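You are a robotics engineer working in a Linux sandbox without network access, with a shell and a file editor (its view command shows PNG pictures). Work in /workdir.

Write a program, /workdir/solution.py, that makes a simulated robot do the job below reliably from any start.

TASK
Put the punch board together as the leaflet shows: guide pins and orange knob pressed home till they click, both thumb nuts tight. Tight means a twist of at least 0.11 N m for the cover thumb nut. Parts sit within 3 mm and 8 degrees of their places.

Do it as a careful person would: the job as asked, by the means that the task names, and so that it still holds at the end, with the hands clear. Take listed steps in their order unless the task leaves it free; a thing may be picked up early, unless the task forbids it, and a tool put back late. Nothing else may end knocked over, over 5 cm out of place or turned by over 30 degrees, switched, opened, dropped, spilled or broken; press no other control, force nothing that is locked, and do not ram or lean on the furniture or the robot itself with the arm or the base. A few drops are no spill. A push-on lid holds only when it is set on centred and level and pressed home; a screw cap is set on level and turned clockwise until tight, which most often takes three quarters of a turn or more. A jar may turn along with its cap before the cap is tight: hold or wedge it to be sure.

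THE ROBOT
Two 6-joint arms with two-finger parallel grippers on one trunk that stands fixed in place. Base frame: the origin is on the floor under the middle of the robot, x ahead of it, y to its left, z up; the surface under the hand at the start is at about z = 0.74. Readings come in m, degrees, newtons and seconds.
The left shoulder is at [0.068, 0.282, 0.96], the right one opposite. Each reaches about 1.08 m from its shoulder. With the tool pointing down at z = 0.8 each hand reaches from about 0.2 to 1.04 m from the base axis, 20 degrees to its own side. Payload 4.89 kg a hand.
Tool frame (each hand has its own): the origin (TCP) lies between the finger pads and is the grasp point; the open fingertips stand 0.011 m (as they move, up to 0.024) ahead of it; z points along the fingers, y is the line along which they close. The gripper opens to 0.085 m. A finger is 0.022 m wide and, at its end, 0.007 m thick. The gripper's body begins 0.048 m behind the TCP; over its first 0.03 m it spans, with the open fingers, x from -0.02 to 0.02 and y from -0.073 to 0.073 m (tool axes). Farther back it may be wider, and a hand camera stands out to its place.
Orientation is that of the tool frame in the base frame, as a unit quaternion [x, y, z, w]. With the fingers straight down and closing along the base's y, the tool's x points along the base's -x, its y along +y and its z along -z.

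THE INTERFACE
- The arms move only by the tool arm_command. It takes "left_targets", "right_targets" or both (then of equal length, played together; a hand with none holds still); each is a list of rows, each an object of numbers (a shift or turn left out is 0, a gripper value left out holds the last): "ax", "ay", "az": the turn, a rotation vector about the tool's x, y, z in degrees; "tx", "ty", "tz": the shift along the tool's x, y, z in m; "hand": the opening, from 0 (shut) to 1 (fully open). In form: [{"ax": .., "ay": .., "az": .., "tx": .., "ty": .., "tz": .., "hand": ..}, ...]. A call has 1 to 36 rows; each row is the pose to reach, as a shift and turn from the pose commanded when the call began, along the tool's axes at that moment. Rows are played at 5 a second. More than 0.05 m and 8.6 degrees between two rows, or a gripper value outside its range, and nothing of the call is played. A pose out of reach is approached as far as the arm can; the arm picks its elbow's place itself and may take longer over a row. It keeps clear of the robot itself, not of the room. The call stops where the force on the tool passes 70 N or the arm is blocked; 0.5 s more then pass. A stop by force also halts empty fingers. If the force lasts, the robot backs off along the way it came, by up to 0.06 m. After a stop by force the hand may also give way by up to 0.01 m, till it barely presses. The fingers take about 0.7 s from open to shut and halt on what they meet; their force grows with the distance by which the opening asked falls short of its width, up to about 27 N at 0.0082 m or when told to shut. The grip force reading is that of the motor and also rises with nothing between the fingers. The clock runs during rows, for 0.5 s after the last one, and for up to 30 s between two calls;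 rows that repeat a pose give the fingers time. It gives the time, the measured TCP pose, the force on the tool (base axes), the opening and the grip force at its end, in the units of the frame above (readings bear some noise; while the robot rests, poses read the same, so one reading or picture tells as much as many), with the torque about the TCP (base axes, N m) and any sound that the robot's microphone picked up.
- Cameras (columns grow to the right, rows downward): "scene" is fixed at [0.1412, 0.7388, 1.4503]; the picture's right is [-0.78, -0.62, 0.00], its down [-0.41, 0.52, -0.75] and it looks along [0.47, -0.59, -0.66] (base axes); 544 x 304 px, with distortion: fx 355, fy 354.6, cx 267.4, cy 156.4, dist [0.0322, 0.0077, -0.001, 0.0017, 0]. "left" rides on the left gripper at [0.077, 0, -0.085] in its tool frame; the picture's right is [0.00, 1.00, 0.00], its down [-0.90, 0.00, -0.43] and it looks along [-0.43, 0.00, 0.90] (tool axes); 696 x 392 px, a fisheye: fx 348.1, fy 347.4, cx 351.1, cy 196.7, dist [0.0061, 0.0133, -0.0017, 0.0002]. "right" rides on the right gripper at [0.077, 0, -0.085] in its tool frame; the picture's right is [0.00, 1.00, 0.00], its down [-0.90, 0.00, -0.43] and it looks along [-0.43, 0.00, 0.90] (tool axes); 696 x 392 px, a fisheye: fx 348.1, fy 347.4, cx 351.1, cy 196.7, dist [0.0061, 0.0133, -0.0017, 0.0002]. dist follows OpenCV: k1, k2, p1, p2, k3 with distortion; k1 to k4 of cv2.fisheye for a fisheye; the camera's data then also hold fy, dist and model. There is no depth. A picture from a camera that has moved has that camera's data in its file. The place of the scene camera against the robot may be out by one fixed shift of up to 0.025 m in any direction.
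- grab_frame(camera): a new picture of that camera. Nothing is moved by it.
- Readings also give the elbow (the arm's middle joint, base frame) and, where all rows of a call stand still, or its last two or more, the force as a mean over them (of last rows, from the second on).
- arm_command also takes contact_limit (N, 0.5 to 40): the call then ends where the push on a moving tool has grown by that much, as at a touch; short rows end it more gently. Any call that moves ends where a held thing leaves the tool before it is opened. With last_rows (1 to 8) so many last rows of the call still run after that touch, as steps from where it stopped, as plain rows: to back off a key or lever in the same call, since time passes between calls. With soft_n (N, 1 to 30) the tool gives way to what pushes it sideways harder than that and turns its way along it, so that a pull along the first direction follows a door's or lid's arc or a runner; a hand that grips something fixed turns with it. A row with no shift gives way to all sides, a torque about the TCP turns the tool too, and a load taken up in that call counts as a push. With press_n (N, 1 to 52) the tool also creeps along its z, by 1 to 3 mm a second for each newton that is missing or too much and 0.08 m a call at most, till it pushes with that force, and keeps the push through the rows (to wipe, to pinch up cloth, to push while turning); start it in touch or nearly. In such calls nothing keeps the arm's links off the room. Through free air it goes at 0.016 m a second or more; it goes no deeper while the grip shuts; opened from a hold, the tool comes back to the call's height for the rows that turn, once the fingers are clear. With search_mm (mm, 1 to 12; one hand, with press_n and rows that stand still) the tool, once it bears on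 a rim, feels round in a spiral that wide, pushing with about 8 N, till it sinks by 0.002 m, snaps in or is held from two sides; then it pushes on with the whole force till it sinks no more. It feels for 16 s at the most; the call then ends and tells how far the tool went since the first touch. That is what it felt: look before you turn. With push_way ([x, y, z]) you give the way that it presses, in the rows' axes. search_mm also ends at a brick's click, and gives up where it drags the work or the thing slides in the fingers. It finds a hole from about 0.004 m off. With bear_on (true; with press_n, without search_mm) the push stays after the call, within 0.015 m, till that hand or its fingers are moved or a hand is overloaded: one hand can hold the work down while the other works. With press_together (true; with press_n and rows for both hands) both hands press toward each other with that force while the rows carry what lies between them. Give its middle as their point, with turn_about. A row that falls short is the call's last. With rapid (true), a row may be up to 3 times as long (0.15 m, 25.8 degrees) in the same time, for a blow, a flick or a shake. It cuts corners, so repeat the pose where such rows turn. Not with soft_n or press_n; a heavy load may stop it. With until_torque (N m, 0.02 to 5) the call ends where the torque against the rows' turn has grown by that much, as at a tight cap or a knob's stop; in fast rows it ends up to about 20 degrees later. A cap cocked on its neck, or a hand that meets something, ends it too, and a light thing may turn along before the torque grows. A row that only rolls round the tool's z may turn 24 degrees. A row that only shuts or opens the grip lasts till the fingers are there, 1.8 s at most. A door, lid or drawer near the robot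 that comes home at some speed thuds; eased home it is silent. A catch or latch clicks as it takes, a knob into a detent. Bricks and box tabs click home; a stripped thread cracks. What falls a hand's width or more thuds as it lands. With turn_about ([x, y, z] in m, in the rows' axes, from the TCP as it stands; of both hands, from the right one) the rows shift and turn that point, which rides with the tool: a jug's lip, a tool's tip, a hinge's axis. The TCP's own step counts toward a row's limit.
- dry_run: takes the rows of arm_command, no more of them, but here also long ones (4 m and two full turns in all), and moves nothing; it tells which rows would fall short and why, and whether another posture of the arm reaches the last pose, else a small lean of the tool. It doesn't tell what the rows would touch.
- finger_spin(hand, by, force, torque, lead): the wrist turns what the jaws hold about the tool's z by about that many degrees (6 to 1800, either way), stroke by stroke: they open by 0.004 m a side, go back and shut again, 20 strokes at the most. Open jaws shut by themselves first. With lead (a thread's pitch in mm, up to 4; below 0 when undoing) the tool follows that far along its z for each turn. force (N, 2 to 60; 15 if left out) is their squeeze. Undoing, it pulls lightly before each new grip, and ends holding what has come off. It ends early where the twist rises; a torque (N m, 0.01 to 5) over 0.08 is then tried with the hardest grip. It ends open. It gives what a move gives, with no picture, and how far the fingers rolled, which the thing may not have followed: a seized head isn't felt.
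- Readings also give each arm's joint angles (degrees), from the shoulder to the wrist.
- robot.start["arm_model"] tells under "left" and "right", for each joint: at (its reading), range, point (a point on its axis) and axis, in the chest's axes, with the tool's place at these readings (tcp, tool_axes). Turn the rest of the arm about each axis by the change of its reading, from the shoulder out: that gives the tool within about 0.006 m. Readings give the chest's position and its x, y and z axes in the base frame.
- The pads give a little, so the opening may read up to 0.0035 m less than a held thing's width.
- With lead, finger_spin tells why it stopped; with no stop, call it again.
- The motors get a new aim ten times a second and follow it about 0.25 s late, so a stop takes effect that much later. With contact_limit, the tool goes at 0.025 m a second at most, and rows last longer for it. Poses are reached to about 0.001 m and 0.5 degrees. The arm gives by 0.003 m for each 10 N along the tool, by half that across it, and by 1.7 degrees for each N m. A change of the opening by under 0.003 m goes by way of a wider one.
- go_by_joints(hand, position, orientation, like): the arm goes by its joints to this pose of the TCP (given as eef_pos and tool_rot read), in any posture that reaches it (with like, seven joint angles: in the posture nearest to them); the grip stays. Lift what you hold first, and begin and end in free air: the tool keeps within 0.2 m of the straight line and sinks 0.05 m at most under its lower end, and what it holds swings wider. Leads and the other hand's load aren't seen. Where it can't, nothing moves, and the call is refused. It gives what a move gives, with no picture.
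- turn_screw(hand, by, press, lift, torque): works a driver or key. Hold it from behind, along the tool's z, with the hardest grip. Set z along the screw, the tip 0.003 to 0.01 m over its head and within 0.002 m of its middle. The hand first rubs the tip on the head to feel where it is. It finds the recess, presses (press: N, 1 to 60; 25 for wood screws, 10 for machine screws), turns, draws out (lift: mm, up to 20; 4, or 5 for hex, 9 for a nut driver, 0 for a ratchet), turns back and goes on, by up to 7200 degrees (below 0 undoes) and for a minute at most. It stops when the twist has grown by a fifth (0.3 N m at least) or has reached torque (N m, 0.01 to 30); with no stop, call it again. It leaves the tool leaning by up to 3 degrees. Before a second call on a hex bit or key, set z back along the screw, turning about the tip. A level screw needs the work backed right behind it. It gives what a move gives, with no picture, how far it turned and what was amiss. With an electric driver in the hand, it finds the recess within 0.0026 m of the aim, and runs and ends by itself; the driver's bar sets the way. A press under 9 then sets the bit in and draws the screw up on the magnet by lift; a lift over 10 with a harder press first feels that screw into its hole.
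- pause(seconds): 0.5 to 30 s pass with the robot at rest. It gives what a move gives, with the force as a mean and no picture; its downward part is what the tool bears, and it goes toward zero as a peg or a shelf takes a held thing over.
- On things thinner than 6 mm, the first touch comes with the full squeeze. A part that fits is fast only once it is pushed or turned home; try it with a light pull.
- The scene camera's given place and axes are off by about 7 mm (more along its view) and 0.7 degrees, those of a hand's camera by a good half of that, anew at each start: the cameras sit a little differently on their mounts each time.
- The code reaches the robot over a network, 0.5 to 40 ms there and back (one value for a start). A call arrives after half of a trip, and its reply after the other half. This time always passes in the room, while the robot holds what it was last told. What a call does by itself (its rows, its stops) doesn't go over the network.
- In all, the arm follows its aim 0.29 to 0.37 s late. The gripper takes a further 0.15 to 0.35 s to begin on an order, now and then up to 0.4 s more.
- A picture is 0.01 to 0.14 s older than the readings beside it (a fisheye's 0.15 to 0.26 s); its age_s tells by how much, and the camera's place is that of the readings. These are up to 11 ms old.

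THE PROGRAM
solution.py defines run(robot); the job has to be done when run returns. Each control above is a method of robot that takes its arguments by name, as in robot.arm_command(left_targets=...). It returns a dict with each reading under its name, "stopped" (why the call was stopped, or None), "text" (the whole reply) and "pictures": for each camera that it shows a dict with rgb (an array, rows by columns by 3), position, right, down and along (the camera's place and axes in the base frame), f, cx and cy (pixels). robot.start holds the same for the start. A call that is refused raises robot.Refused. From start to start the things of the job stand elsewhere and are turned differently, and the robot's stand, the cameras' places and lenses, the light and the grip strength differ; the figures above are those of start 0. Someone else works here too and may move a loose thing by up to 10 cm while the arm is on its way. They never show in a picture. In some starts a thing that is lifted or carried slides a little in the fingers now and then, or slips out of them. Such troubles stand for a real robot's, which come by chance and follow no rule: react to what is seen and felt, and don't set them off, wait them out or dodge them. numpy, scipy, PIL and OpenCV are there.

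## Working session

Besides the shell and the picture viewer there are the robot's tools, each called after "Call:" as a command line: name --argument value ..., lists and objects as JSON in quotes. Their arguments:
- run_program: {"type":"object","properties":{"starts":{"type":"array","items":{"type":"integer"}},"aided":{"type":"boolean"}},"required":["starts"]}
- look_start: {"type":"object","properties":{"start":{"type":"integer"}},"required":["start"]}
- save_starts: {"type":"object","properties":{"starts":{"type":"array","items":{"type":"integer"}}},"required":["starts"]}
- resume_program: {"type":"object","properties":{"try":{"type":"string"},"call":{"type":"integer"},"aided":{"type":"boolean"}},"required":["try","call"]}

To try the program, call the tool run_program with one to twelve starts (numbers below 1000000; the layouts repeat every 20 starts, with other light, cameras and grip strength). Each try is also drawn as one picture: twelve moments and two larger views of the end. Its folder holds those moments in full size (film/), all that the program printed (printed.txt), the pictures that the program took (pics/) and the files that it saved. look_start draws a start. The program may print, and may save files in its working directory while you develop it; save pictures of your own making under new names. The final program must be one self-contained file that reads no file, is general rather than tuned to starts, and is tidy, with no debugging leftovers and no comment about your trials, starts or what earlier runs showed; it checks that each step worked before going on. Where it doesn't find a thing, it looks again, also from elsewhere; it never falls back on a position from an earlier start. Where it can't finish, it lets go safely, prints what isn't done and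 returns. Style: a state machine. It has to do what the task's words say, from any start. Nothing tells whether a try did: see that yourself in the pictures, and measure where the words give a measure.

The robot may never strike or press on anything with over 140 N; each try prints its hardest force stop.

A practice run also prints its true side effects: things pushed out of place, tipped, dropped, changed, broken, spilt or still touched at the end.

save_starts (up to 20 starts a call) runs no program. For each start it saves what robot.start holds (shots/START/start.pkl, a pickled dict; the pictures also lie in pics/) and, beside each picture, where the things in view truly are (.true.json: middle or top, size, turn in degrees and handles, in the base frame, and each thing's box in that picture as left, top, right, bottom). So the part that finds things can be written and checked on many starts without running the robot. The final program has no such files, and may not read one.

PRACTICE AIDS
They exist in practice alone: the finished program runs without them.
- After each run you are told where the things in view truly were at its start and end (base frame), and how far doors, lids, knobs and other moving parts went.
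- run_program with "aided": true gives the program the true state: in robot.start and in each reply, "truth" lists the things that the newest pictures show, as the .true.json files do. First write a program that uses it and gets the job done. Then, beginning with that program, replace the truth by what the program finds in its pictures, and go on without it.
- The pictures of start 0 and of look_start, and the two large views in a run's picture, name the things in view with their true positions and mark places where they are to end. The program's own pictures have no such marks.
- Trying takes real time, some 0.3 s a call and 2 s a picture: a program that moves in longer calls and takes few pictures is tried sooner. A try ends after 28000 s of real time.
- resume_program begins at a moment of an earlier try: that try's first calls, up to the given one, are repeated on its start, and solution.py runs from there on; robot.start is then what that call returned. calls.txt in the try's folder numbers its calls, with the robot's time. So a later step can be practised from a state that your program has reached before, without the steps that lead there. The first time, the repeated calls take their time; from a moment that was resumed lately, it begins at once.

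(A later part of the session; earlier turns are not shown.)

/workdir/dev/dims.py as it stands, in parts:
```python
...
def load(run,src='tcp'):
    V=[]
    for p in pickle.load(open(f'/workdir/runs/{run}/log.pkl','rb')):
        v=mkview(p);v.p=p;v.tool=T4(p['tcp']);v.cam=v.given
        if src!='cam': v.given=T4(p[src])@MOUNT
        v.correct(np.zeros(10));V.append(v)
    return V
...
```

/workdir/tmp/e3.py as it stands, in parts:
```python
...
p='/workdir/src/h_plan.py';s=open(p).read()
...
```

Call:
run_program --starts '[170,171,172,173,174,175,176,177,178,179,180,181]'

```text
start 170: the program ran to its end; ended at 1298 s after 470 calls; force stops 0; side effects: none; picture: runs/032_start170/film.png
truly, at the start (base frame, m): punch board base middle [0.704, 0.033, 0.772], turned 170.0 degrees; die block middle [0.846, 0.335, 0.753], turned -153.0 degrees; coil spring middle [0.918, 0.292, 0.747], turned -99.0 degrees; inch fence middle [0.677, 0.346, 0.751], turned -23.0 degrees; coil spring middle [0.741, 0.181, 0.747], turned 159.0 degrees; centimetre fence middle [0.876, 0.468, 0.75], turned 65.0 degrees; notch punch middle [0.967, -0.349, 0.751], turned -133.0 degrees; head cover middle [0.686, -0.43, 0.76], turned -89.0 degrees; brown scoring stylus middle [0.828, -0.333, 0.8], turned -87.0 degrees; guide pin middle [0.675, 0.47, 0.765], turned -90.0 degrees; guide pin middle [0.675, 0.42, 0.765], turned -90.0 degrees; cover thumb nut middle [0.578, -0.311, 0.747], turned 63.0 degrees; cover thumb nut middle [0.794, -0.259, 0.753], turned -164.0 degrees; orange push knob middle [0.927, -0.202, 0.753], turned 15.0 degrees; first punch parts board middle [0.745, 0.375, 0.749], turned -90.0 degrees; second punch parts board middle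 [0.738, -0.242, 0.754], turned -87.0 degrees
truly, at the end (base frame, m): punch board base middle [0.704, 0.033, 0.772], turned 169.0 degrees; die block middle [0.696, -0.011, 0.752], turned 169.0 degrees; inch fence middle [0.771, -0.036, 0.755], turned 169.0 degrees; centimetre fence middle [0.617, -0.007, 0.755], turned 169.0 degrees; notch punch middle [0.696, -0.013, 0.773], turned 170.0 degrees; head cover middle [0.697, -0.01, 0.777], turned 169.0 degrees; brown scoring stylus middle [0.579, -0.028, 0.804], turned -61.0 degrees; guide pin middle [0.682, -0.019, 0.769], turned -118.0 degrees; guide pin middle [0.707, -0.024, 0.769], turned -116.0 degrees; cover thumb nut middle [0.743, -0.03, 0.801], turned 65.0 degrees; cover thumb nut middle [0.645, -0.012, 0.801], turned 151.0 degrees; orange push knob middle [0.698, -0.005, 0.796], turned 25.0 degrees; first punch parts board middle [0.745, 0.375, 0.749], turned -90.0 degrees
The punch board is put together.

start 171: the program ran to its end; ended at 1344 s after 478 calls; force stops 0; side effects: none; picture: runs/032_start171/film.png
truly, at the start (base frame, m): punch board base middle [0.663, 0.037, 0.772], turned -160.0 degrees; die block middle [0.659, 0.37, 0.753], turned 168.0 degrees; coil spring middle [0.814, 0.231, 0.747], turned -12.0 degrees; inch fence middle [0.498, 0.353, 0.745], turned -79.0 degrees; coil spring middle [0.593, 0.466, 0.747], turned 177.0 degrees; centimetre fence middle [0.826, 0.504, 0.745], turned -39.0 degrees; notch punch middle [0.602, -0.376, 0.757], turned -111.0 degrees; head cover middle [0.508, -0.182, 0.758], turned 79.0 degrees; brown scoring stylus middle [0.746, -0.356, 0.8], turned -88.0 degrees; guide pin middle [0.575, 0.42, 0.765],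 turned -90.0 degrees; guide pin middle [0.575, 0.37, 0.765], turned -90.0 degrees; cover thumb nut middle [0.905, -0.272, 0.747], turned 45.0 degrees; cover thumb nut middle [0.654, -0.433, 0.747], turned 62.0 degrees; orange push knob middle [0.705, -0.238, 0.759], turned -35.0 degrees; first punch parts board middle [0.645, 0.325, 0.749], turned -90.0 degrees; second punch parts board middle [0.658, -0.265, 0.754], turned -88.0 degrees
truly, at the end (base frame, m): punch board base middle [0.661, 0.038, 0.772], turned -160.0 degrees; die block middle [0.676, -0.004, 0.752], turned -160.0 degrees; inch fence middle [0.754, 0.012, 0.755], turned -161.0 degrees; centimetre fence middle [0.606, -0.04, 0.755], turned -161.0 degrees; notch punch middle [0.677, -0.006, 0.773], turned -160.0 degrees; head cover middle [0.676, -0.003, 0.777], turned -160.0 degrees; brown scoring stylus middle [0.584, -0.079, 0.804], turned -61.0 degrees; cover thumb nut middle [0.727, 0.003, 0.801], turned 69.0 degrees; cover thumb nut middle [0.633, -0.031, 0.801], turned 81.0 degrees; orange push knob middle [0.674, 0.002, 0.796], turned -13.0 degrees; first punch parts board middle [0.645, 0.325, 0.749], turned -90.0 degrees; second punch parts board middle [0.658, -0.265, 0.754], turned -88.0 degrees
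The punch board is put together.

start 172: the program ran to its end; ended at 1921 s after 763 calls; force stops 0; side effects: none; picture: runs/032_start172/film.png
truly, at the start (base frame, m): punch board base middle [0.667, -0.071, 0.772], turned -86.0 degrees; die block middle [0.735, 0.139, 0.753], turned -15.0 degrees; coil spring middle [0.666, 0.231, 0.753], turned -103.0 degrees; inch fence middle [0.678, 0.399, 0.749], turned 69.0 degrees; coil spring middle [0.58, 0.135, 0.753], turned 23.0 degrees; centimetre fence middle [0.589, 0.398, 0.749], turned -91.0 degrees; notch punch middle [0.534, -0.185, 0.751], turned -118.0 degrees; head cover middle [0.84, -0.177, 0.757], turned 86.0 degrees; brown scoring stylus middle [0.763, -0.493, 0.8], turned -93.0 degrees; guide pin middle [0.621, 0.333, 0.765], turned -88.0 degrees; guide pin middle [0.622, 0.283, 0.765], turned -88.0 degrees; cover thumb nut middle [0.692, -0.513, 0.753], turned -55.0 degrees; cover thumb nut middle [0.86, -0.297, 0.747], turned 54.0 degrees; orange push knob middle [0.544, -0.495, 0.756], turned -67.0 degrees; second punch parts board middle [0.683, -0.394, 0.754], turned -93.0 degrees; first punch parts board middle [0.693, 0.24, 0.749], turned -88.0 degrees
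truly, at the end (base frame, m): punch board base middle [0.665, -0.069, 0.772], turned -86.0 degrees; die block middle [0.71, -0.066, 0.752], turned -86.0 degrees; inch fence middle [0.715, 0.012, 0.755], turned -86.0 degrees; centimetre fence middle [0.726, -0.144, 0.755], turned -86.0 degrees; notch punch middle [0.712, -0.066, 0.773], turned -86.0 degrees; head cover middle [0.709, -0.066, 0.777], turned -86.0 degrees; brown scoring stylus middle [0.635, 0.166, 0.8], turned -28.0 degrees; cover thumb nut middle [0.724, -0.115, 0.801], turned -33.0 degrees; cover thumb nut middle [0.717, -0.016, 0.801], turned 21.0 degrees; orange push knob middle [0.704, -0.067, 0.796], turned -46.0 degrees; second punch parts board middle [0.683, -0.394, 0.754], turned -93.0 degrees; first punch parts board middle [0.693, 0.24, 0.749], turned -88.0 degrees
The left guide pin slipped out of the hand.
The notch punch slipped out of the hand.
Not done: stylus (stylus: 'survey' didn't lead on).

start 173: the program ran to its end; ended at 1424 s after 517 calls; force stops 0; side effects: none; picture: runs/032_start173/film.png
truly, at the start (base frame, m): punch board base middle [0.835, 0.021, 0.772], turned -90.0 degrees; die block middle [0.643, 0.452, 0.751], turned -126.0 degrees; inch fence middle [0.642, 0.308, 0.749], turned 166.0 degrees; coil spring middle [0.874, 0.294, 0.753], turned -74.0 degrees; centimetre fence middle [0.783, 0.281, 0.751], turned 110.0 degrees; notch punch middle [0.682, -0.097, 0.751], turned 13.0 degrees; head cover middle [0.805, -0.239, 0.763], turned -118.0 degrees; brown scoring stylus middle [0.884, -0.385, 0.8], turned -86.0 degrees; guide pin middle [0.72, 0.434, 0.765], turned -86.0 degrees; guide pin middle [0.723, 0.384, 0.765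], turned -86.0 degrees; cover thumb nut middle [0.97, -0.11, 0.747], turned -48.0 degrees; cover thumb nut middle [1.01, -0.227, 0.747], turned -33.0 degrees; orange push knob middle [0.675, -0.425, 0.757], turned 15.0 degrees; first punch parts board middle [0.796, 0.344, 0.749], turned -86.0 degrees; second punch parts board middle [0.793, -0.297, 0.754], turned -86.0 degrees
truly, at the end (base frame, m): punch board base middle [0.819, 0.013, 0.772], turned -90.0 degrees; die block middle [0.863, 0.014, 0.752], turned -90.0 degrees; inch fence middle [0.875, 0.092, 0.755], turned -90.0 degrees; centimetre fence middle [0.875, -0.065, 0.755], turned -90.0 degrees; head cover middle [0.863, 0.014, 0.777], turned -90.0 degrees; brown scoring stylus middle [0.903, -0.099, 0.804], turned -63.0 degrees; cover thumb nut middle [0.874, -0.037, 0.801], turned -35.0 degrees; cover thumb nut middle [0.874, 0.063, 0.801], turned -37.0 degrees; orange push knob middle [0.857, 0.013, 0.796], turned -119.0 degrees
The orange knob slipped out of the hand.
The punch board is put together.

start 174: the program ran to its end; ended at 1257 s after 434 calls; force stops 0; side effects: none; picture: runs/032_start174/film.png
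truly, at the start (base frame, m): punch board base middle [0.718, -0.07, 0.772], turned 103.0 degrees; die block middle [0.855, 0.154, 0.753], turned -101.0 degrees; coil spring middle [0.584, 0.267, 0.747], turned 152.0 degrees; inch fence middle [0.765, 0.159, 0.751], turned 86.0 degrees; coil spring middle [0.574, 0.183, 0.747], turned 136.0 degrees; centimetre fence middle [0.933, 0.326, 0.745], turned 92.0 degrees; notch punch middle [0.887, -0.043, 0.751], turned 34.0 degrees; head cover middle [0.766, -0.419, 0.763], turned -177.0 degrees; brown scoring stylus middle [0.83, -0.48, 0.8], turned -90.0 degrees; guide pin middle [0.675, 0.32, 0.765], turned -90.0 degrees; guide pin middle [0.675, 0.27, 0.765], turned -90.0 degrees; cover thumb nut middle [0.628, -0.315, 0.753], turned -17.0 degrees; cover thumb nut middle [0.776, -0.246, 0.748], turned 24.0 degrees; orange push knob middle [0.648, -0.582, 0.753], turned 94.0 degrees; second punch parts board middle [0.745, -0.385, 0.754], turned -90.0 degrees; first punch parts board middle [0.745, 0.225, 0.749], turned -90.0 degrees
truly, at the end (base frame, m): punch board base middle [0.719, -0.07, 0.772], turned 103.0 degrees; die block middle [0.676, -0.08, 0.752], turned 103.0 degrees; coil spring middle [0.662, -0.069, 0.767], turned 99.0 degrees; inch fence middle [0.683, -0.158, 0.755], turned 103.0 degrees; centimetre fence middle [0.647, -0.005, 0.755], turned 103.0 degrees; notch punch middle [0.674, -0.079, 0.773], turned 103.0 degrees; head cover middle [0.676, -0.08, 0.777], turned 103.0 degrees; brown scoring stylus middle [0.614, 0.021, 0.804], turned -56.0 degrees; guide pin middle [0.662, -0.069, 0.769], turned -176.0 degrees; guide pin middle [0.668, -0.095, 0.769], turned -154.0 degrees; cover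 thumb nut middle [0.677, -0.131, 0.801], turned 19.0 degrees; cover thumb nut middle [0.654, -0.033, 0.801], turned -129.0 degrees; orange push knob middle [0.682, -0.078, 0.796], turned 120.0 degrees; second punch parts board middle [0.745, -0.385, 0.754], turned -90.0 degrees
The punch board is put together.

start 175: the program ran to its end; ended at 1393 s after 526 calls; force stops 0; side effects: none; picture: runs/032_start175/film.png
truly, at the start (base frame, m): punch board base middle [0.781, 0.13, 0.772], turned -170.0 degrees; die block middle [0.869, 0.431, 0.754], turned -73.0 degrees; coil spring middle [0.978, 0.515, 0.747], turned 78.0 degrees; inch fence middle [0.845, 0.616, 0.745], turned -44.0 degrees; coil spring middle [0.608, 0.039, 0.747], turned -16.0 degrees; centimetre fence middle [0.569, 0.423, 0.745], turned 114.0 degrees; notch punch middle [0.74, -0.344, 0.751], turned 14.0 degrees; head cover middle [0.848, -0.183, 0.761], turned -35.0 degrees; brown scoring stylus middle [0.83, -0.28, 0.8], turned -90.0 degrees; guide pin middle [0.681, 0.51, 0.765], turned -90.0 degrees; guide pin middle [0.681, 0.46, 0.765], turned -90.0 degrees; cover thumb nut middle [0.627, -0.038, 0.747], turned -103.0 degrees; cover thumb nut middle [0.628, -0.173, 0.753], turned 50.0 degrees; orange push knob middle [0.918, -0.06, 0.753], turned -75.0 degrees; first punch parts board middle [0.75, 0.415, 0.749], turned -90.0 degrees; second punch parts board middle [0.745, -0.185, 0.754], turned -90.0 degrees
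truly, at the end (base frame, m): punch board base middle [0.781, 0.129, 0.772], turned -170.0 degrees; die block middle [0.788, 0.085, 0.752], turned -171.0 degrees; inch fence middle [0.867, 0.088, 0.755], turned -170.0 degrees; centimetre fence middle [0.713, 0.062, 0.755], turned -171.0 degrees; head cover middle [0.789, 0.086, 0.777], turned -171.0 degrees; brown scoring stylus middle [0.684, 0.029, 0.804], turned -63.0 degrees; cover thumb nut middle [0.839, 0.083, 0.801], turned -24.0 degrees; cover thumb nut middle [0.741, 0.066, 0.801], turned 86.0 degrees; orange push knob middle [0.787, 0.091, 0.796], turned -64.0 degrees; first punch parts board middle [0.75, 0.415, 0.749], turned -90.0 degrees
The notch punch slipped out of the hand.
The inch fence slipped out of the hand.
The punch board is put together.

start 176: the program ran to its end; ended at 1286 s after 468 calls; force stops 0; side effects: none; picture: runs/032_start176/film.png
truly, at the start (base frame, m): punch board base middle [0.664, -0.044, 0.772], turned -98.0 degrees; die block middle [0.805, 0.19, 0.753], turned 2.0 degrees; coil spring middle [0.667, 0.207, 0.753], turned -177.0 degrees; inch fence middle [0.573, 0.242, 0.751], turned -77.0 degrees; coil spring middle [0.818, 0.259, 0.753], turned 75.0 degrees; centimetre fence middle [0.819, 0.403, 0.749], turned 54.0 degrees; notch punch middle [0.528, -0.302, 0.751], turned -1.0 degrees; head cover middle [0.558, -0.443, 0.758], turned 107.0 degrees; brown scoring stylus middle [0.78, -0.43, 0.8], turned -90.0 degrees; guide pin middle [0.645, 0.375, 0.765], turned -99.0 degrees; guide pin middle [0.637, 0.325, 0.765], turned -99.0 degrees; cover thumb nut middle [0.929, -0.384, 0.747], turned -6.0 degrees; cover thumb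 nut middle [0.64, -0.332, 0.753], turned 81.0 degrees; orange push knob middle [0.829, -0.134, 0.753], turned 12.0 degrees; second punch parts board middle [0.695, -0.335, 0.754], turned -90.0 degrees; first punch parts board middle [0.699, 0.27, 0.749], turned -99.0 degrees
truly, at the end (base frame, m): punch board base middle [0.663, -0.044, 0.772], turned -98.0 degrees; die block middle [0.707, -0.051, 0.752], turned -98.0 degrees; inch fence middle [0.728, 0.026, 0.755], turned -98.0 degrees; centimetre fence middle [0.707, -0.13, 0.755], turned -98.0 degrees; notch punch middle [0.709, -0.051, 0.773], turned -98.0 degrees; head cover middle [0.707, -0.05, 0.777], turned -98.0 degrees; brown scoring stylus middle [0.73, -0.166, 0.804], turned -76.0 degrees; guide pin middle [0.715, -0.065, 0.769], turned -175.0 degrees; guide pin middle [0.719, -0.039, 0.769], turned -164.0 degrees; cover thumb nut middle [0.724, -0.002, 0.801], turned -40.0 degrees; cover thumb nut middle [0.71, -0.101, 0.801], turned 96.0 degrees; orange push knob middle [0.701, -0.05, 0.796], turned 50.0 degrees; second punch parts board middle [0.695, -0.335, 0.754], turned -90.0 degrees; first punch parts board middle [0.7, 0.27, 0.749], turned -99.0 degrees
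The punch board is put together.

start 177: the program ran to its end; ended at 1468 s after 554 calls; force stops 0; side effects: none; picture: runs/032_start177/film.png
truly, at the start (base frame, m): punch board base middle [0.883, -0.024, 0.772], turned 40.0 degrees; die block middle [0.704, 0.369, 0.751], turned 99.0 degrees; coil spring middle [0.679, 0.008, 0.747], turned -88.0 degrees; inch fence middle [1.041, 0.375, 0.745], turned -154.0 degrees; coil spring middle [0.743, 0.282, 0.753], turned 119.0 degrees; centimetre fence middle [0.816, 0.486, 0.745], turned 55.0 degrees; notch punch middle [0.651, -0.442, 0.751], turned 69.0 degrees; head cover middle [0.973, -0.252, 0.761], turned 145.0 degrees; brown scoring stylus middle [0.933, -0.431, 0.8], turned -92.0 degrees; guide pin middle [0.775, 0.37, 0.765], turned -90.0 degrees; guide pin middle [0.775, 0.32, 0.765], turned -90.0 degrees; cover thumb nut middle [0.952, -0.398, 0.753], turned 141.0 degrees; cover thumb nut middle [0.889, -0.463, 0.753], turned 27.0 degrees; orange push knob middle [0.68, -0.33, 0.753], turned -44.0 degrees; second punch parts board middle [0.85, -0.334, 0.754], turned -92.0 degrees; first punch parts board middle [0.845, 0.275, 0.749], turned -90.0 degrees
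truly, at the end (base frame, m): punch board base middle [0.882, -0.023, 0.772], turned 40.0 degrees; die block middle [0.854, 0.011, 0.752], turned 40.0 degrees; inch fence middle [0.787, -0.031, 0.755], turned 40.0 degrees; centimetre fence middle [0.906, 0.07, 0.755], turned 40.0 degrees; head cover middle [0.853, 0.011, 0.777], turned 40.0 degrees; brown scoring stylus middle [0.914, 0.114, 0.804], turned -55.0 degrees; cover thumb nut middle [0.808, -0.013, 0.801], turned -87.0 degrees; cover thumb nut middle [0.885, 0.051, 0.801], turned 50.0 degrees; orange push knob middle [0.857, 0.007, 0.796], turned -10.0 degrees
The left thumb nut slipped out of the hand.
The right thumb nut slipped out of the hand.
The punch board is put together.

start 178: the program ran to its end; ended at 1492 s after 535 calls; force stops 0; side effects: none; picture: runs/032_start178/film.png
truly, at the start (base frame, m): punch board base middle [0.822, 0.091, 0.772], turned -90.0 degrees; die block middle [0.667, 0.284, 0.752], turned 11.0 degrees; coil spring middle [0.677, 0.177, 0.747], turned -127.0 degrees; inch fence middle [0.739, 0.572, 0.745], turned 13.0 degrees; coil spring middle [0.614, 0.01, 0.747], turned -162.0 degrees; centimetre fence middle [0.637, 0.42, 0.745], turned -110.0 degrees; notch punch middle [0.759, -0.278, 0.757], turned 0.0 degrees; head cover middle [0.857, -0.123, 0.763], turned 158.0 degrees; brown scoring stylus middle [0.88, -0.33, 0.8], turned -90.0 degrees; guide pin middle [0.725, 0.47, 0.765], turned -90.0 degrees; guide pin middle [0.725, 0.42, 0.765], turned -90.0 degrees; cover thumb nut middle [0.798, -0.229, 0.753], turned -102.0 degrees; cover thumb nut middle [0.705, -0.39, 0.747], turned 17.0 degrees; orange push knob middle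 [0.633, 0.07, 0.753], turned -109.0 degrees; first punch parts board middle [0.795, 0.375, 0.749], turned -90.0 degrees; second punch parts board middle [0.795, -0.235, 0.754], turned -90.0 degrees
truly, at the end (base frame, m): punch board base middle [0.818, 0.096, 0.772], turned -89.0 degrees; die block middle [0.863, 0.097, 0.752], turned -89.0 degrees; inch fence middle [0.872, 0.175, 0.755], turned -90.0 degrees; centimetre fence middle [0.875, 0.019, 0.755], turned -89.0 degrees; head cover middle [0.863, 0.098, 0.777], turned -89.0 degrees; brown scoring stylus middle [0.903, -0.015, 0.804], turned -65.0 degrees; cover thumb nut middle [0.872, 0.147, 0.801], turned 82.0 degrees; cover thumb nut middle [0.874, 0.047, 0.801], turned 91.0 degrees; orange push knob middle [0.857, 0.097, 0.796], turned -110.0 degrees; first punch parts board middle [0.795, 0.375, 0.749], turned -90.0 degrees
The punch board is put together.

start 179: the program ran to its end; ended at 1312 s after 457 calls; force stops 0; side effects: none; picture: runs/032_start179/film.png
truly, at the start (base frame, m): punch board base middle [0.763, -0.026, 0.772], turned -109.0 degrees; die block middle [0.91, 0.386, 0.747], turned -92.0 degrees; coil spring middle [0.62, 0.471, 0.747], turned 91.0 degrees; inch fence middle [0.659, 0.266, 0.751], turned -164.0 degrees; coil spring middle [0.837, 0.414, 0.747], turned -113.0 degrees; centimetre fence middle [0.874, 0.289, 0.75], turned 175.0 degrees; notch punch middle [0.693, -0.327, 0.757], turned 105.0 degrees; head cover middle [0.803, -0.344, 0.763], turned -127.0 degrees; brown scoring stylus middle [0.83, -0.43, 0.8], turned -90.0 degrees; guide pin middle [0.675, 0.37, 0.765], turned -90.0 degrees; guide pin middle [0.675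, 0.32, 0.765], turned -90.0 degrees; cover thumb nut middle [0.576, -0.247, 0.747], turned 25.0 degrees; cover thumb nut middle [0.595, -0.51, 0.747], turned -110.0 degrees; orange push knob middle [0.975, -0.401, 0.753], turned -21.0 degrees; second punch parts board middle [0.745, -0.335, 0.754], turned -90.0 degrees; first punch parts board middle [0.745, 0.275, 0.749], turned -90.0 degrees
truly, at the end (base frame, m): punch board base middle [0.763, -0.026, 0.772], turned -109.0 degrees; die block middle [0.805, -0.04, 0.752], turned -108.0 degrees; inch fence middle [0.84, 0.031, 0.755], turned -109.0 degrees; centimetre fence middle [0.79, -0.118, 0.755], turned -109.0 degrees; notch punch middle [0.807, -0.04, 0.773], turned -108.0 degrees; head cover middle [0.804, -0.039, 0.777], turned -109.0 degrees; brown scoring stylus middle [0.806, -0.158, 0.804], turned -68.0 degrees; guide pin middle [0.811, -0.056, 0.769], turned 179.0 degrees; guide pin middle [0.819, -0.031, 0.769], turned -109.0 degrees; cover thumb nut middle [0.799, -0.091, 0.801], turned 36.0 degrees; cover thumb nut middle [0.831, 0.004, 0.801], turned -148.0 degrees; orange push knob middle [0.8, -0.038, 0.796], turned 23.0 degrees; second punch parts board middle [0.745, -0.335, 0.754], turned -90.0 degrees; first punch parts board middle [0.745, 0.276, 0.749], turned -90.0 degrees
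The punch board is put together.

start 180: the program ran to its end; ended at 1215 s after 437 calls; force stops 0; side effects: none; picture: runs/032_start180/film.png
truly, at the start (base frame, m): punch board base middle [0.68, -0.031, 0.772], turned -90.0 degrees; die block middle [0.663, 0.213, 0.753], turned 142.0 degrees; coil spring middle [0.607, 0.328, 0.753], turned -4.0 degrees; inch fence middle [0.539, 0.469, 0.745], turned -62.0 degrees; coil spring middle [0.705, 0.453, 0.747], turned -80.0 degrees; centimetre fence middle [0.499, 0.14, 0.749], turned 158.0 degrees; notch punch middle [0.573, -0.216, 0.764], turned 139.0 degrees; head cover middle [0.774, -0.239, 0.761], turned -144.0 degrees; brown scoring stylus middle [0.73, -0.43, 0.8], turned -90.0 degrees; guide pin middle [0.556, 0.354, 0.765], turned -85.0 degrees; guide pin middle [0.56, 0.304, 0.765], turned -85.0 degrees; cover thumb nut middle [0.865, -0.394, 0.747], turned -51.0 degrees; cover thumb nut middle [0.735, -0.341, 0.753], turned -86.0 degrees; orange push knob middle [0.495, -0.138, 0.753], turned -40.0 degrees; first punch parts board middle [0.634, 0.265, 0.749], turned -85.0 degrees; second punch parts board middle [0.645, -0.335, 0.754], turned -90.0 degrees
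truly, at the end (base frame, m): punch board base middle [0.679, -0.031, 0.772], turned -90.0 degrees; die block middle [0.723, -0.031, 0.752], turned -90.0 degrees; inch fence middle [0.734, 0.048, 0.755], turned -90.0 degrees; centimetre fence middle [0.734, -0.108, 0.755], turned -89.0 degrees; head cover middle [0.724, -0.031, 0.777], turned -90.0 degrees; brown scoring stylus middle [0.763, -0.142, 0.804], turned -68.0 degrees; cover thumb nut middle [0.734, 0.02, 0.801], turned -107.0 degrees; cover thumb nut middle [0.734, -0.08, 0.801], turned -89.0 degrees; orange push knob middle [0.718, -0.031, 0.797], turned -56.0 degrees; second punch parts board middle [0.645, -0.335, 0.754], turned -90.0 degrees; first punch parts board middle [0.634, 0.265, 0.749], turned -85.0 degrees
The punch board is put together.

start 181: the program ran to its end; ended at 1276 s after 460 calls; force stops 0; side effects: none; picture: runs/032_start181/film.png
truly, at the start (base frame, m): punch board base middle [0.771, -0.029, 0.772], turned -74.0 degrees; die block middle [0.986, 0.002, 0.747], turned -89.0 degrees; coil spring middle [0.65, 0.435, 0.747], turned -110.0 degrees; inch fence middle [0.628, 0.206, 0.745], turned 92.0 degrees; coil spring middle [0.927, 0.094, 0.747], turned 4.0 degrees; centimetre fence middle [0.81, 0.411, 0.75], turned 18.0 degrees; notch punch middle [0.641, -0.249, 0.751], turned 88.0 degrees; head cover middle [0.841, -0.294, 0.763], turned 142.0 degrees; brown scoring stylus middle [0.88, -0.43, 0.8], turned -90.0 degrees; guide pin middle [0.725, 0.37, 0.765], turned -90.0 degrees; guide pin middle [0.725, 0.32, 0.765], turned -90.0 degrees; cover thumb nut middle [0.632, -0.355, 0.747], turned 22.0 degrees; cover thumb nut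 middle [0.634, -0.45, 0.747], turned -131.0 degrees; orange push knob middle [0.684, -0.337, 0.759], turned -74.0 degrees; second punch parts board middle [0.795, -0.335, 0.754], turned -90.0 degrees; first punch parts board middle [0.795, 0.275, 0.749], turned -90.0 degrees
truly, at the end (base frame, m): punch board base middle [0.77, -0.028, 0.772], turned -74.0 degrees; die block middle [0.813, -0.016, 0.752], turned -74.0 degrees; inch fence middle [0.801, 0.063, 0.755], turned -74.0 degrees; centimetre fence middle [0.846, -0.088, 0.755], turned -74.0 degrees; notch punch middle [0.815, -0.015, 0.773], turned -74.0 degrees; head cover middle [0.813, -0.016, 0.777], turned -74.0 degrees; brown scoring stylus middle [0.881, -0.112, 0.804], turned -65.0 degrees; guide pin middle [0.827, -0.025, 0.769], turned -160.0 degrees; guide pin middle [0.82, 0.0, 0.769], turned -144.0 degrees; cover thumb nut middle [0.837, -0.06, 0.801], turned 43.0 degrees; cover thumb nut middle [0.809, 0.036, 0.801], turned -134.0 degrees; orange push knob middle [0.807, -0.017, 0.796], turned -39.0 degrees
The punch board is put together.
```

```bash
cd /workdir && ls runs/032_start172; grep -n "finger_spin" runs/032_start172/calls.txt | tail -2; awk '$1>=455 && $1<=560' runs/032_start172/calls.txt | cut -c1-170
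```

```text
calls.txt
film
film.png
pics
printed.txt
solution.py
420:420 1172.2 s finger_spin
422:422 1207.4 s finger_spin
455 1275.2 s arm_command
456 1276.9 s arm_command
457 1278.3 s arm_command
458 1280.2 s arm_command
459 1282.5 s arm_command
460 1282.5 s grab_frame
461 1285.5 s arm_command
462 1285.5 s grab_frame
463 1292.2 s arm_command
464 1292.2 s grab_frame
465 1295.1 s arm_command
466 1295.1 s grab_frame
467 1298.1 s arm_command
468 1300.0 s arm_command
469 1300.0 s grab_frame
470 1305.3 s arm_command
471 1307.2 s arm_command
472 1309.1 s arm_command
473 1310.6 s arm_command
474 1315.5 s arm_command
475 1320.2 s arm_command
476 1320.2 s grab_frame
477 1321.8 s arm_command
478 1321.8 s grab_frame
479 1324.1 s arm_command
480 1341.4 s arm_command
481 1342.7 s arm_command
482 1343.9 s arm_command
483 1345.6 s arm_command
484 1347.1 s arm_command
485 1348.1 s arm_command
486 1349.3 s arm_command
487 1349.3 s grab_frame
488 1351.3 s arm_command
489 1354.7 s arm_command
490 1354.7 s grab_frame
491 1357.2 s arm_command
492 1374.5 s arm_command
493 1375.8 s arm_command
494 1377.0 s arm_command
495 1378.5 s arm_command
496 1380.2 s arm_command
497 1381.2 s arm_command
498 1382.5 s arm_command
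499 1382.5 s grab_frame
500 1384.7 s arm_command
501 1387.9 s arm_command
502 1389.3 s arm_command
503 1389.3 s grab_frame
504 1391.6 s arm_command
505 1408.9 s arm_command
506 1410.2 s arm_command
507 1411.7 s arm_command
508 1413.1 s arm_command
509 1418.3 s arm_command
510 1423.8 s arm_command
511 1429.1 s arm_command
512 1429.1 s grab_frame
513 1431.1 s arm_command
514 1432.5 s arm_command
515 1434.2 s arm_command
516 1435.7 s arm_command
517 1437.6 s arm_command
518 1440.7 s arm_command
519 1440.7 s grab_frame
520 1443.6 s arm_command
521 1443.6 s grab_frame
522 1448.0 s arm_command
523 1448.0 s grab_frame
524 1450.9 s arm_command
525 1450.9 s grab_frame
526 1458.0 s arm_command
527 1461.5 s arm_command
528 1461.5 s grab_frame
529 1464.5 s arm_command
530 1464.5 s grab_frame
531 1467.5 s arm_command
532 1467.5 s grab_frame
533 1469.6 s arm_command
534 1469.7 s grab_frame
535 1471.8 s arm_command
536 1471.8 s grab_frame
537 1473.9 s arm_command
538 1473.9 s grab_frame
539 1476.0 s arm_command
540 1476.0 s grab_frame
541 1478.2 s arm_command
542 1478.2 s grab_frame
543 1487.7 s arm_command
544 1487.7 s grab_frame
545 1490.6 s arm_command
546 1490.6 s grab_frame
547 1494.4 s arm_command
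548 1494.4 s grab_frame
549 1496.5 s arm_command
550 1496.5 s grab_frame
551 1498.6 s arm_command
552 1498.6 s grab_frame
553 1500.7 s arm_command
554 1500.7 s grab_frame
555 1502.9 s arm_command
556 1502.9 s grab_frame
557 1505.0 s arm_command
558 1505.0 s grab_frame
559 1515.4 s arm_command
560 1515.4 s grab_frame
```

View /workdir/runs/032_start172/film.png

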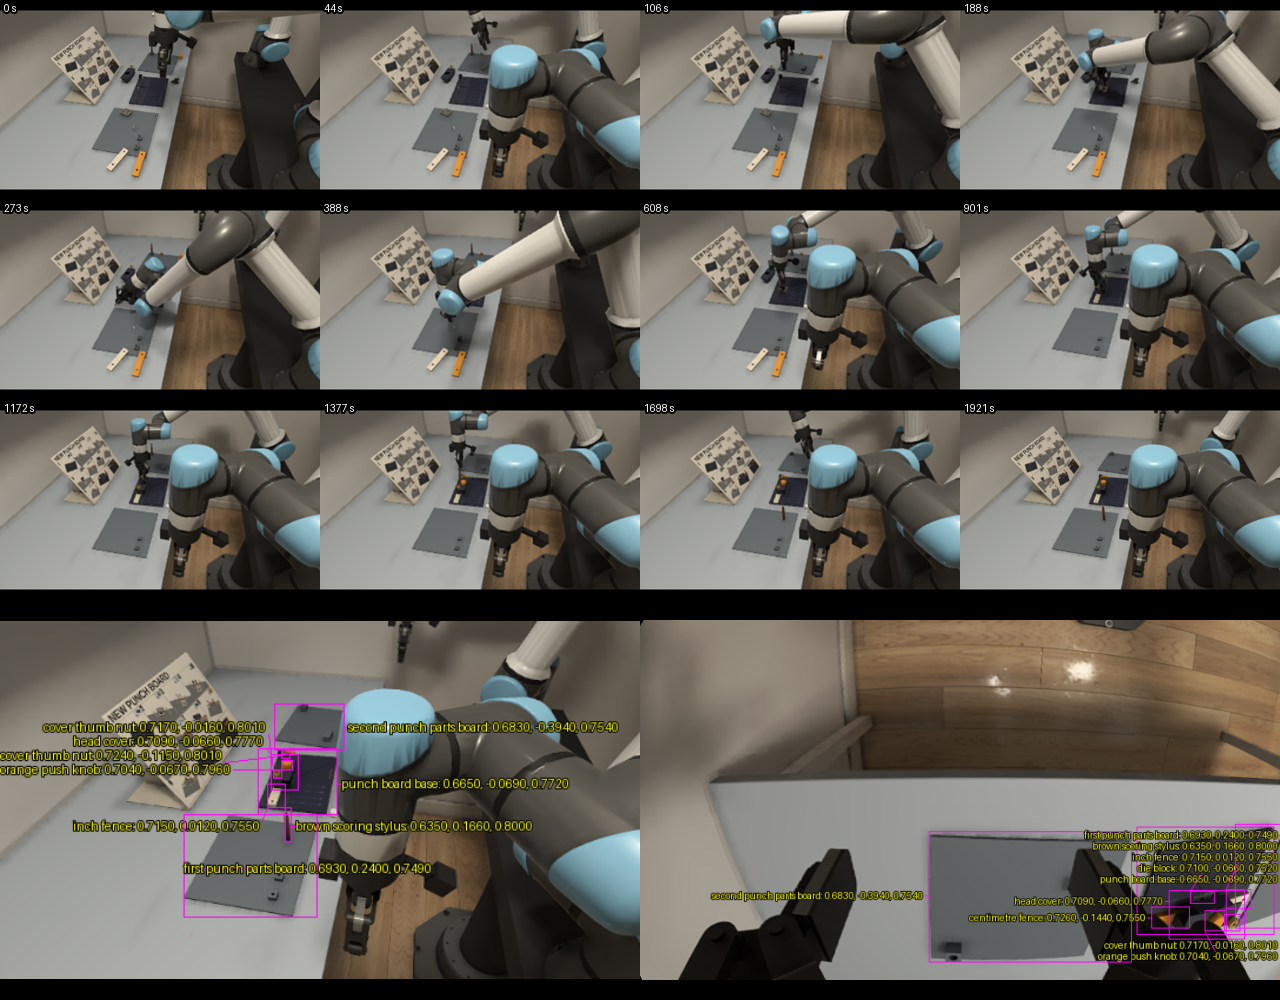

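```bash
cd /workdir && ls runs/032_start172/pics/*.png | wc -l; ls runs/032_start172/pics/*.png | sed -n '120,160p' | xargs -n1 basename | tr '\n' ' '; grep -c grab_frame runs/032_start172/calls.txt; awk '$1<=469' runs/032_start172/calls.txt | grep -c grab_frame; cat $(ls runs/032_start172/pics/*.json | sed -n 140p)
```

```text
274
398_right.png 402_right.png 405_right.png 409_right.png 418_right.png 421_right.png 423_right.png 425_right.png 428_right.png 434_right.png 447_right.png 449_right.png 451_right.png 454_right.png 457_right.png 463_right.png 476_right.png 478_right.png 480_right.png 482_right.png 484_right.png 486_right.png 490_right.png 497_right.png 504_right.png 511_right.png 513_right.png 515_right.png 517_right.png 520_right.png 528_right.png 530_right.png 539_right.png 542_right.png 552_right.png 556_right.png 565_right.png 572_right.png 574_right.png 576_right.png 579_right.png 271
146
{"position": [0.5895, -0.5688, 0.9213], "right": [-0.876, 0.3, 0.3776], "down": [0.446, 0.8021, 0.3971], "along": [-0.1838, 0.5163, -0.8365], "f": 348.1, "cx": 351.1, "cy": 196.7, "fy": 347.4, "dist": [0.0061, 0.0133, -0.0017, 0.0002], "model": "fisheye", "age_s": 0.207}
```

```bash
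cd /workdir && cat > tmp/m172.py <<'E'
import glob,cv2,json,numpy as np
d='runs/032_start172'
P=sorted(glob.glob(d+'/pics/*.png'))[3:]
C=[int(l.split()[0]) for l in open(d+'/calls.txt') if 'grab_frame' in l]
M=dict(zip(C,P));ims=[]
for c in (464,466,469,476,478,487,490,499,503,512,519,521):
    j=json.load(open(M[c][:-3]+'json'));R=np.array([j['right'],j['down'],j['along']]).T
    # tool pose
    from scipy.spatial.transform import Rotation as Ro
    Cm=Ro.from_rotvec([0,-25.5,0],degrees=True).as_matrix()@Ro.from_rotvec([0,0,90],degrees=True).as_matrix()
    T=R@Cm.T;p=np.array(j['position'])*1000-T@[77,0,-85]
    print(c,M[c][-13:],p.round(1),T[:,2].round(2),T[:,1].round(2))
    im=cv2.imread(M[c])[:,150:550].copy();cv2.putText(im,str(c),(4,16),0,0.55,(0,255,255),2);ims.append(im)
cv2.imwrite('tmp/m172.png',np.vstack([np.hstack(ims[i:i+4]) for i in range(0,len(ims),4)]))
E
python3 tmp/m172.py
```

```text
464 515_right.png [ 774.5 -536.1  901.5] [ 0.04  0.37 -0.93] [0.09 0.92 0.37]
466 517_right.png [ 783.5 -452.5  902.4] [-0.04 -0.37 -0.93] [ 0.1   0.92 -0.38]
469 520_right.png [ 764.  -493.3  883.3] [-0.  0. -1.] [0.36 0.93 0.  ]
476 528_right.png [ 756.4 -175.2  857.4] [ 0. -0. -1.] [-0.14  0.99 -0.  ]
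478 530_right.png [ 756.5 -175.3  857.3] [ 0. -0. -1.] [-0.14  0.99 -0.  ]
487 539_right.png [ 757.1 -174.6  869.1] [ 0.  0. -1.] [-0.14  0.99  0.  ]
490 542_right.png [ 756.6 -174.8  854.2] [ 0. -0. -1.] [-0.14  0.99 -0.01]
499 552_right.png [ 756.5 -174.6  869.1] [ 0.  0. -1.] [-0.14  0.99  0.  ]
503 556_right.png [ 756.5 -174.6  851.5] [ 0.  0. -1.] [-0.14  0.99  0.  ]
512 565_right.png [629.3 162.5 839.5] [-0. -0. -1.] [-0.5   0.87  0.  ]
519 572_right.png [ 694.8 -126.4  929.8] [ 0.1   0.36 -0.93] [0.26 0.89 0.38]
521 574_right.png [730.2  -3.  930.4] [-0.11 -0.36 -0.93] [ 0.26  0.89 -0.38]
```

View /workdir/tmp/m172.png

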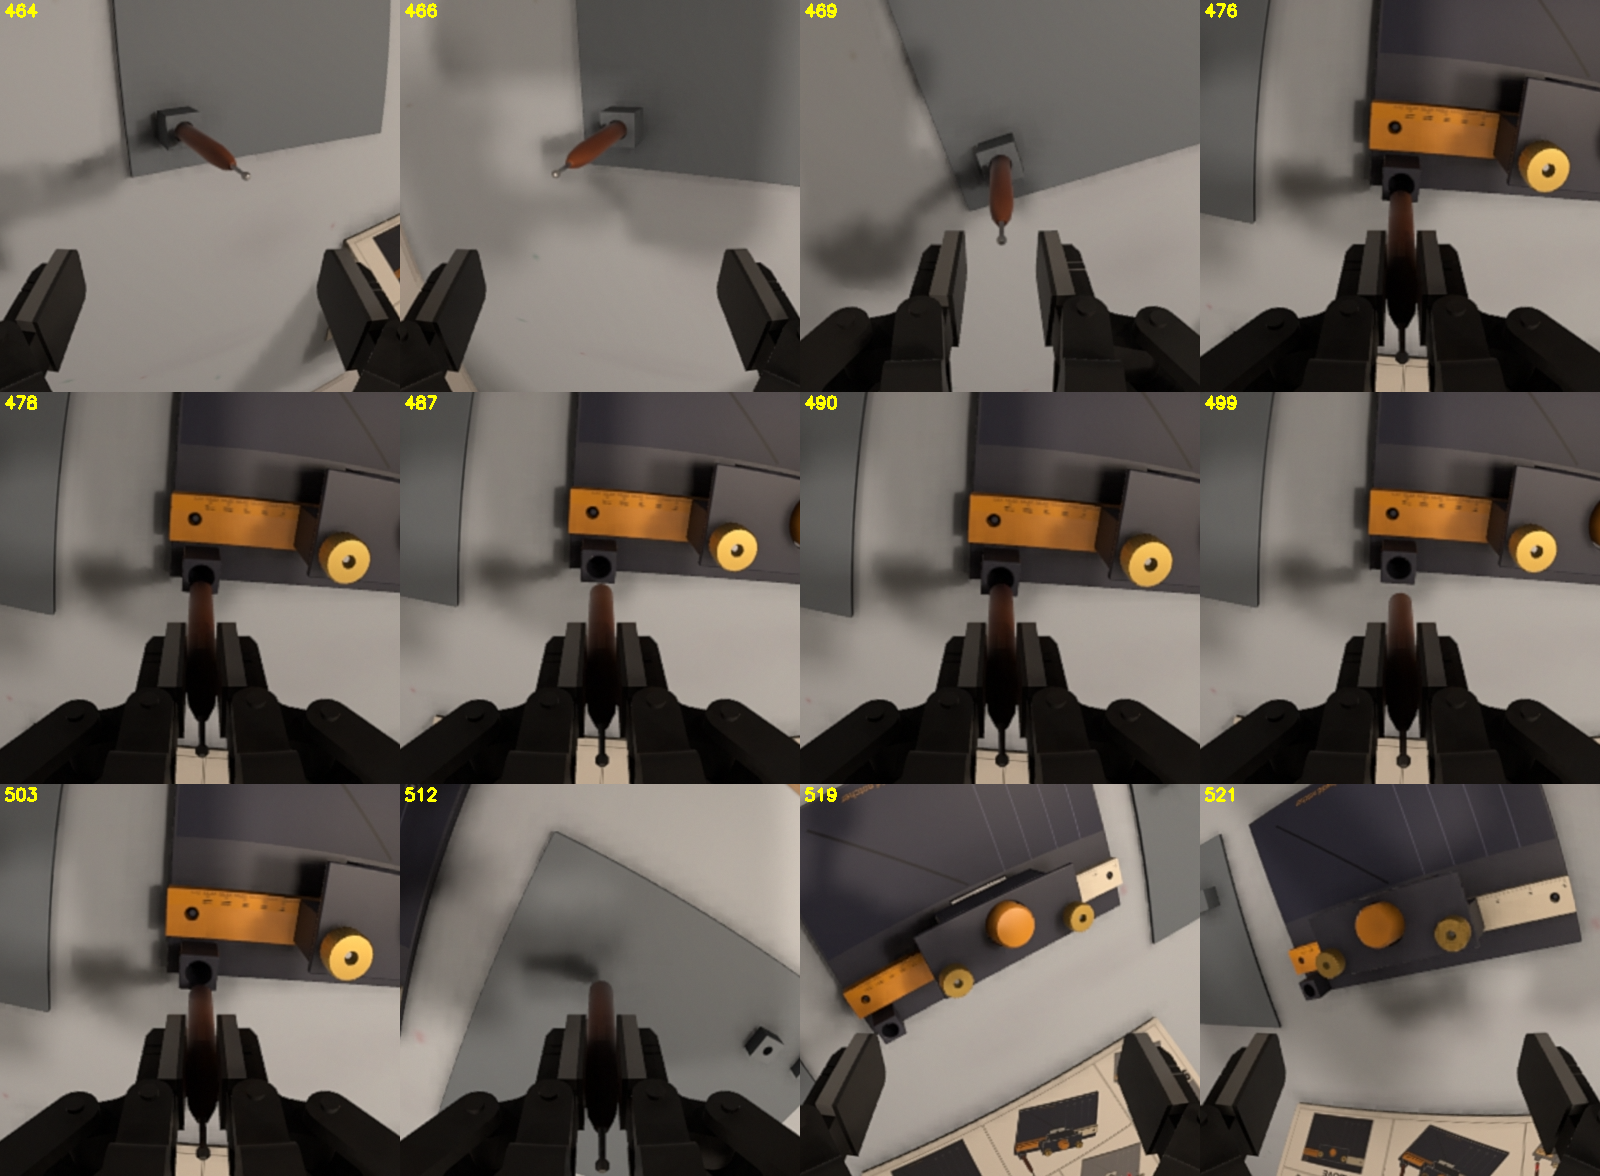

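```bash
cd /workdir && ls dev; cat dev/knob.py | head -20; sed -n '510,625p' solution.py
```

```text
collect.py
d2.py
det.py
devlog.py
dims.py
dry.py
ed.py
env.py
flow.py
hidden.py
hist.py
homes.py
knob.py
lib0.py
mont.py
plans.py
refind.py
slides.py
slidetest.py
stress.py
tr.py
truth.py
x1.py
x2.py
x3.py
x4.py
import sys,glob,re
for d in sorted(x for a in sys.argv[1:] for x in glob.glob(f'/workdir/runs/{a}*')):
    L=open(d+'/log.txt').read();o=[]
    def last(p):
        m=re.findall(p,L);return m[-1] if m else None
    P=r' \((\S+) (\S+) (\S+) \| (\S+) (\S+) (\S+)\)'
    k=last('seat orange knob'+P)
    if not k: continue
    die=last('host die block'+P);pu=last('seat notch punch'+P);c=last('seat head cover'+P)
    print(d[-12:],'die y',die[1],'punch',pu[:3],pu[5],'cover',c[:2],c[3],'|',last(r'stem, hole (.*)'),'| knob',k[:3],k[4:],last(r'seat orange knob.*(tilt \d+)'))
            view.correct(tweak[6:])
        return pose @ nudge(tweak)

    def misses(tweak):
        moved = adopt(tweak)
        return np.concatenate([trace.misses(moved) for trace in traces])

    for reach in (12, 12, 8, 6, 4, 2.5, 1.5, 1.5):
        traces = traces_of(shape, adopt(values), views, reach)
        values = solve(misses, values, spreads, traces, 0.6 * reach)
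    return adopt(values), values[6:], agreement(traces)


# ---------------------------------------------------------------- searching the table

class Terrain:
    """The height of the table and of the things on it, which are made wider by a margin, or narrower."""

    def __init__(self, things, margin=0):
        heights = np.full((1400, 1800), TABLE, np.float32)
        solids = [apply(thing.pose, corners) for thing in things for corners in thing.shape.corners]
        for corners in sorted(solids, key=lambda corners: corners[:, 2].max()):
            outline = cv2.convexHull(np.stack(self.cells(corners)[::-1], -1))
            cv2.fillConvexPoly(heights, outline, corners[:, 2].max())
        disc = cv2.getStructuringElement(cv2.MORPH_ELLIPSE, (2 * abs(margin) + 1,) * 2)
        self.heights = cv2.dilate(heights, disc) if margin > 0 else cv2.erode(heights, disc)

    @staticmethod
    def cells(points):
        return np.int32(np.clip(points[..., 0] + 0.5, 0, 1399)), np.int32(np.clip(points[..., 1] + 900.5, 0, 1799))

    def under(self, points):
        return self.heights[self.cells(points)]

    def clearance(self, points):
        return (points[:, 2] - self.under(points)).min()


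def edge_field(image):
    """The edges of an image, each as a vector at twice the edge's angle; soft shadows are left out."""
    colours = np.array(cv2.split(cv2.GaussianBlur(image, (0, 0), 0.7)))
    down, across = np.gradient(colours, axis=(1, 2))
    field = np.array([(across * across - down * down).sum(0), -2 * (across * down).sum(0)])
    size = cv2.magnitude(*field) + 1e-9
    contrast = np.sqrt(size) / (0.5 + 0.008 * colours.mean(0))
    contrast = np.maximum(contrast - cv2.GaussianBlur(contrast, (0, 0), 2.5), 0) ** 2
    return field * (contrast / (1 + contrast) / size)


class Relief:
    """The edges that some views show, laid on levels above a patch of the table."""

    def __init__(self, views, low, high, cell, things=()):
        self.cell, self.levels, self.layers = cell, {}, []
        self.grid = np.moveaxis(np.mgrid[low[0]:high[0]:cell, low[1]:high[1]:cell], 0, -1).astype(np.float32)
        heights = np.minimum(Terrain(things, -3).under(self.grid), TABLE + 60)
        plates = np.minimum(heights, TABLE + 10)
        self.ground = heights - plates + cv2.GaussianBlur(plates, (0, 0), 10 / cell)
        for view in views:
            height = view.eye[2] - TABLE
            first = np.maximum(view.eye[:2] - 1.3 * height, np.subtract(low, 40)).round()
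            last = np.minimum(view.eye[:2] + 1.3 * height, np.add(high, 40))
            if min(last - first) > 20:
                origin = np.float32(first + cell / 2 - 0.5)
                self.layers.append((np.float32(view.eye), origin, self.layer(view, first, last)))

    def layer(self, view, first, last):
        """The edges that a view shows, as if they lay on the table, weighted by how well it shows them."""
        x, y = np.mgrid[first[0] + 1.5:last[0]:4, first[1] + 1.5:last[1]:4]
        floor = np.stack([x, y, 0 * x + TABLE], -1)
        weight = 1e8 * (view.eye[2] - TABLE) ** 4 / np.square(floor - view.eye).sum(2) ** 3
        pixels, weight = (cv2.resize(np.float32(coarse), None, fx=4, fy=4) for coarse in (view.project(floor), weight))
        weight *= view.shows(pixels)
        edges = edge_field(sample(view.rgb, pixels)) * (weight * sample(view.novelty, pixels) ** 2)
        layer = cv2.GaussianBlur(cv2.merge([*edges, weight]), (0, 0), 0.45 * self.cell)
        return np.int16(cv2.resize(layer, None, fx=1 / self.cell, fy=1 / self.cell).round())

    def level(self, z):
        if z not in self.levels:
            total = np.zeros(self.ground.shape + (3,), np.float32)
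            for eye, first, layer in self.layers:
                scale = (eye[2] - TABLE) / (eye[2] - self.ground - z)
                row, column = ((eye[i] - first[i] + (self.grid[..., i] - eye[i]) * scale) / self.cell for i in (0, 1))
                total += cv2.remap(layer, column, row, cv2.INTER_LINEAR)
            self.levels[z] = [np.pad(total[..., i] / (total[..., 2] + 30), 64) for i in (0, 1)]
        return self.levels[z]

    def scores(self, points, tangents):
        rows, columns = self.ground.shape
        total = np.zeros((rows, columns), np.float32)
        for (x, y, z), (a, b, _) in zip(points, tangents):
            i, j = 64 + round(x / self.cell), 64 + round(y / self.cell)
            for field, factor in zip(self.level(5 * round(z / 5)), (a * a - b * b, 2 * a * b)):
                cv2.scaleAdd(field[i:i + rows, j:j + columns], factor, total, total)
        return total / np.square(tangents[:, :2]).sum()

    def search(self, shape, rest, count, span=360):
        """The likeliest poses of a shape that lies as rest says, placed anywhere and turned within span."""
        points, tangents = shape.edges(apply(inv(rest), [0, 0, 600]))[:2]
        points, tangents = apply(rest, points), tangents @ rest[:3, :3].T
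        flat = np.flatnonzero((np.abs(tangents[:, 2]) < 0.9) & (points[:, 2] < 90))
        if not len(flat):
            return []
        flat = flat[np.linspace(0, len(flat) - 1, min(len(flat), 90)).astype(int)]
        steps = 1 + int(np.radians(span) * np.linalg.norm(points[flat, :2], axis=1).mean() / self.cell / 2)
        best, yaws = np.zeros(self.ground.shape, np.float32), np.zeros(self.ground.shape, np.float32)
        for yaw in (np.arange(steps) / steps - 0.5) * span:
            scores = self.scores(apply(turn(z=yaw), points[flat]), apply(turn(z=yaw), tangents[flat]))
            yaws[scores > best] = yaw
            best = np.maximum(best, scores)
        peaks = np.argwhere((best == ndimage.maximum_filter(best, 9)) & (best > 0.05))
        peaks = sorted(map(tuple, peaks), key=lambda peak: -best[peak])[:count]
        return [shift(*self.grid[p], self.ground[p]) @ turn(z=yaws[p]) @ rest for p in peaks]


# ---------------------------------------------------------------- an arm
```

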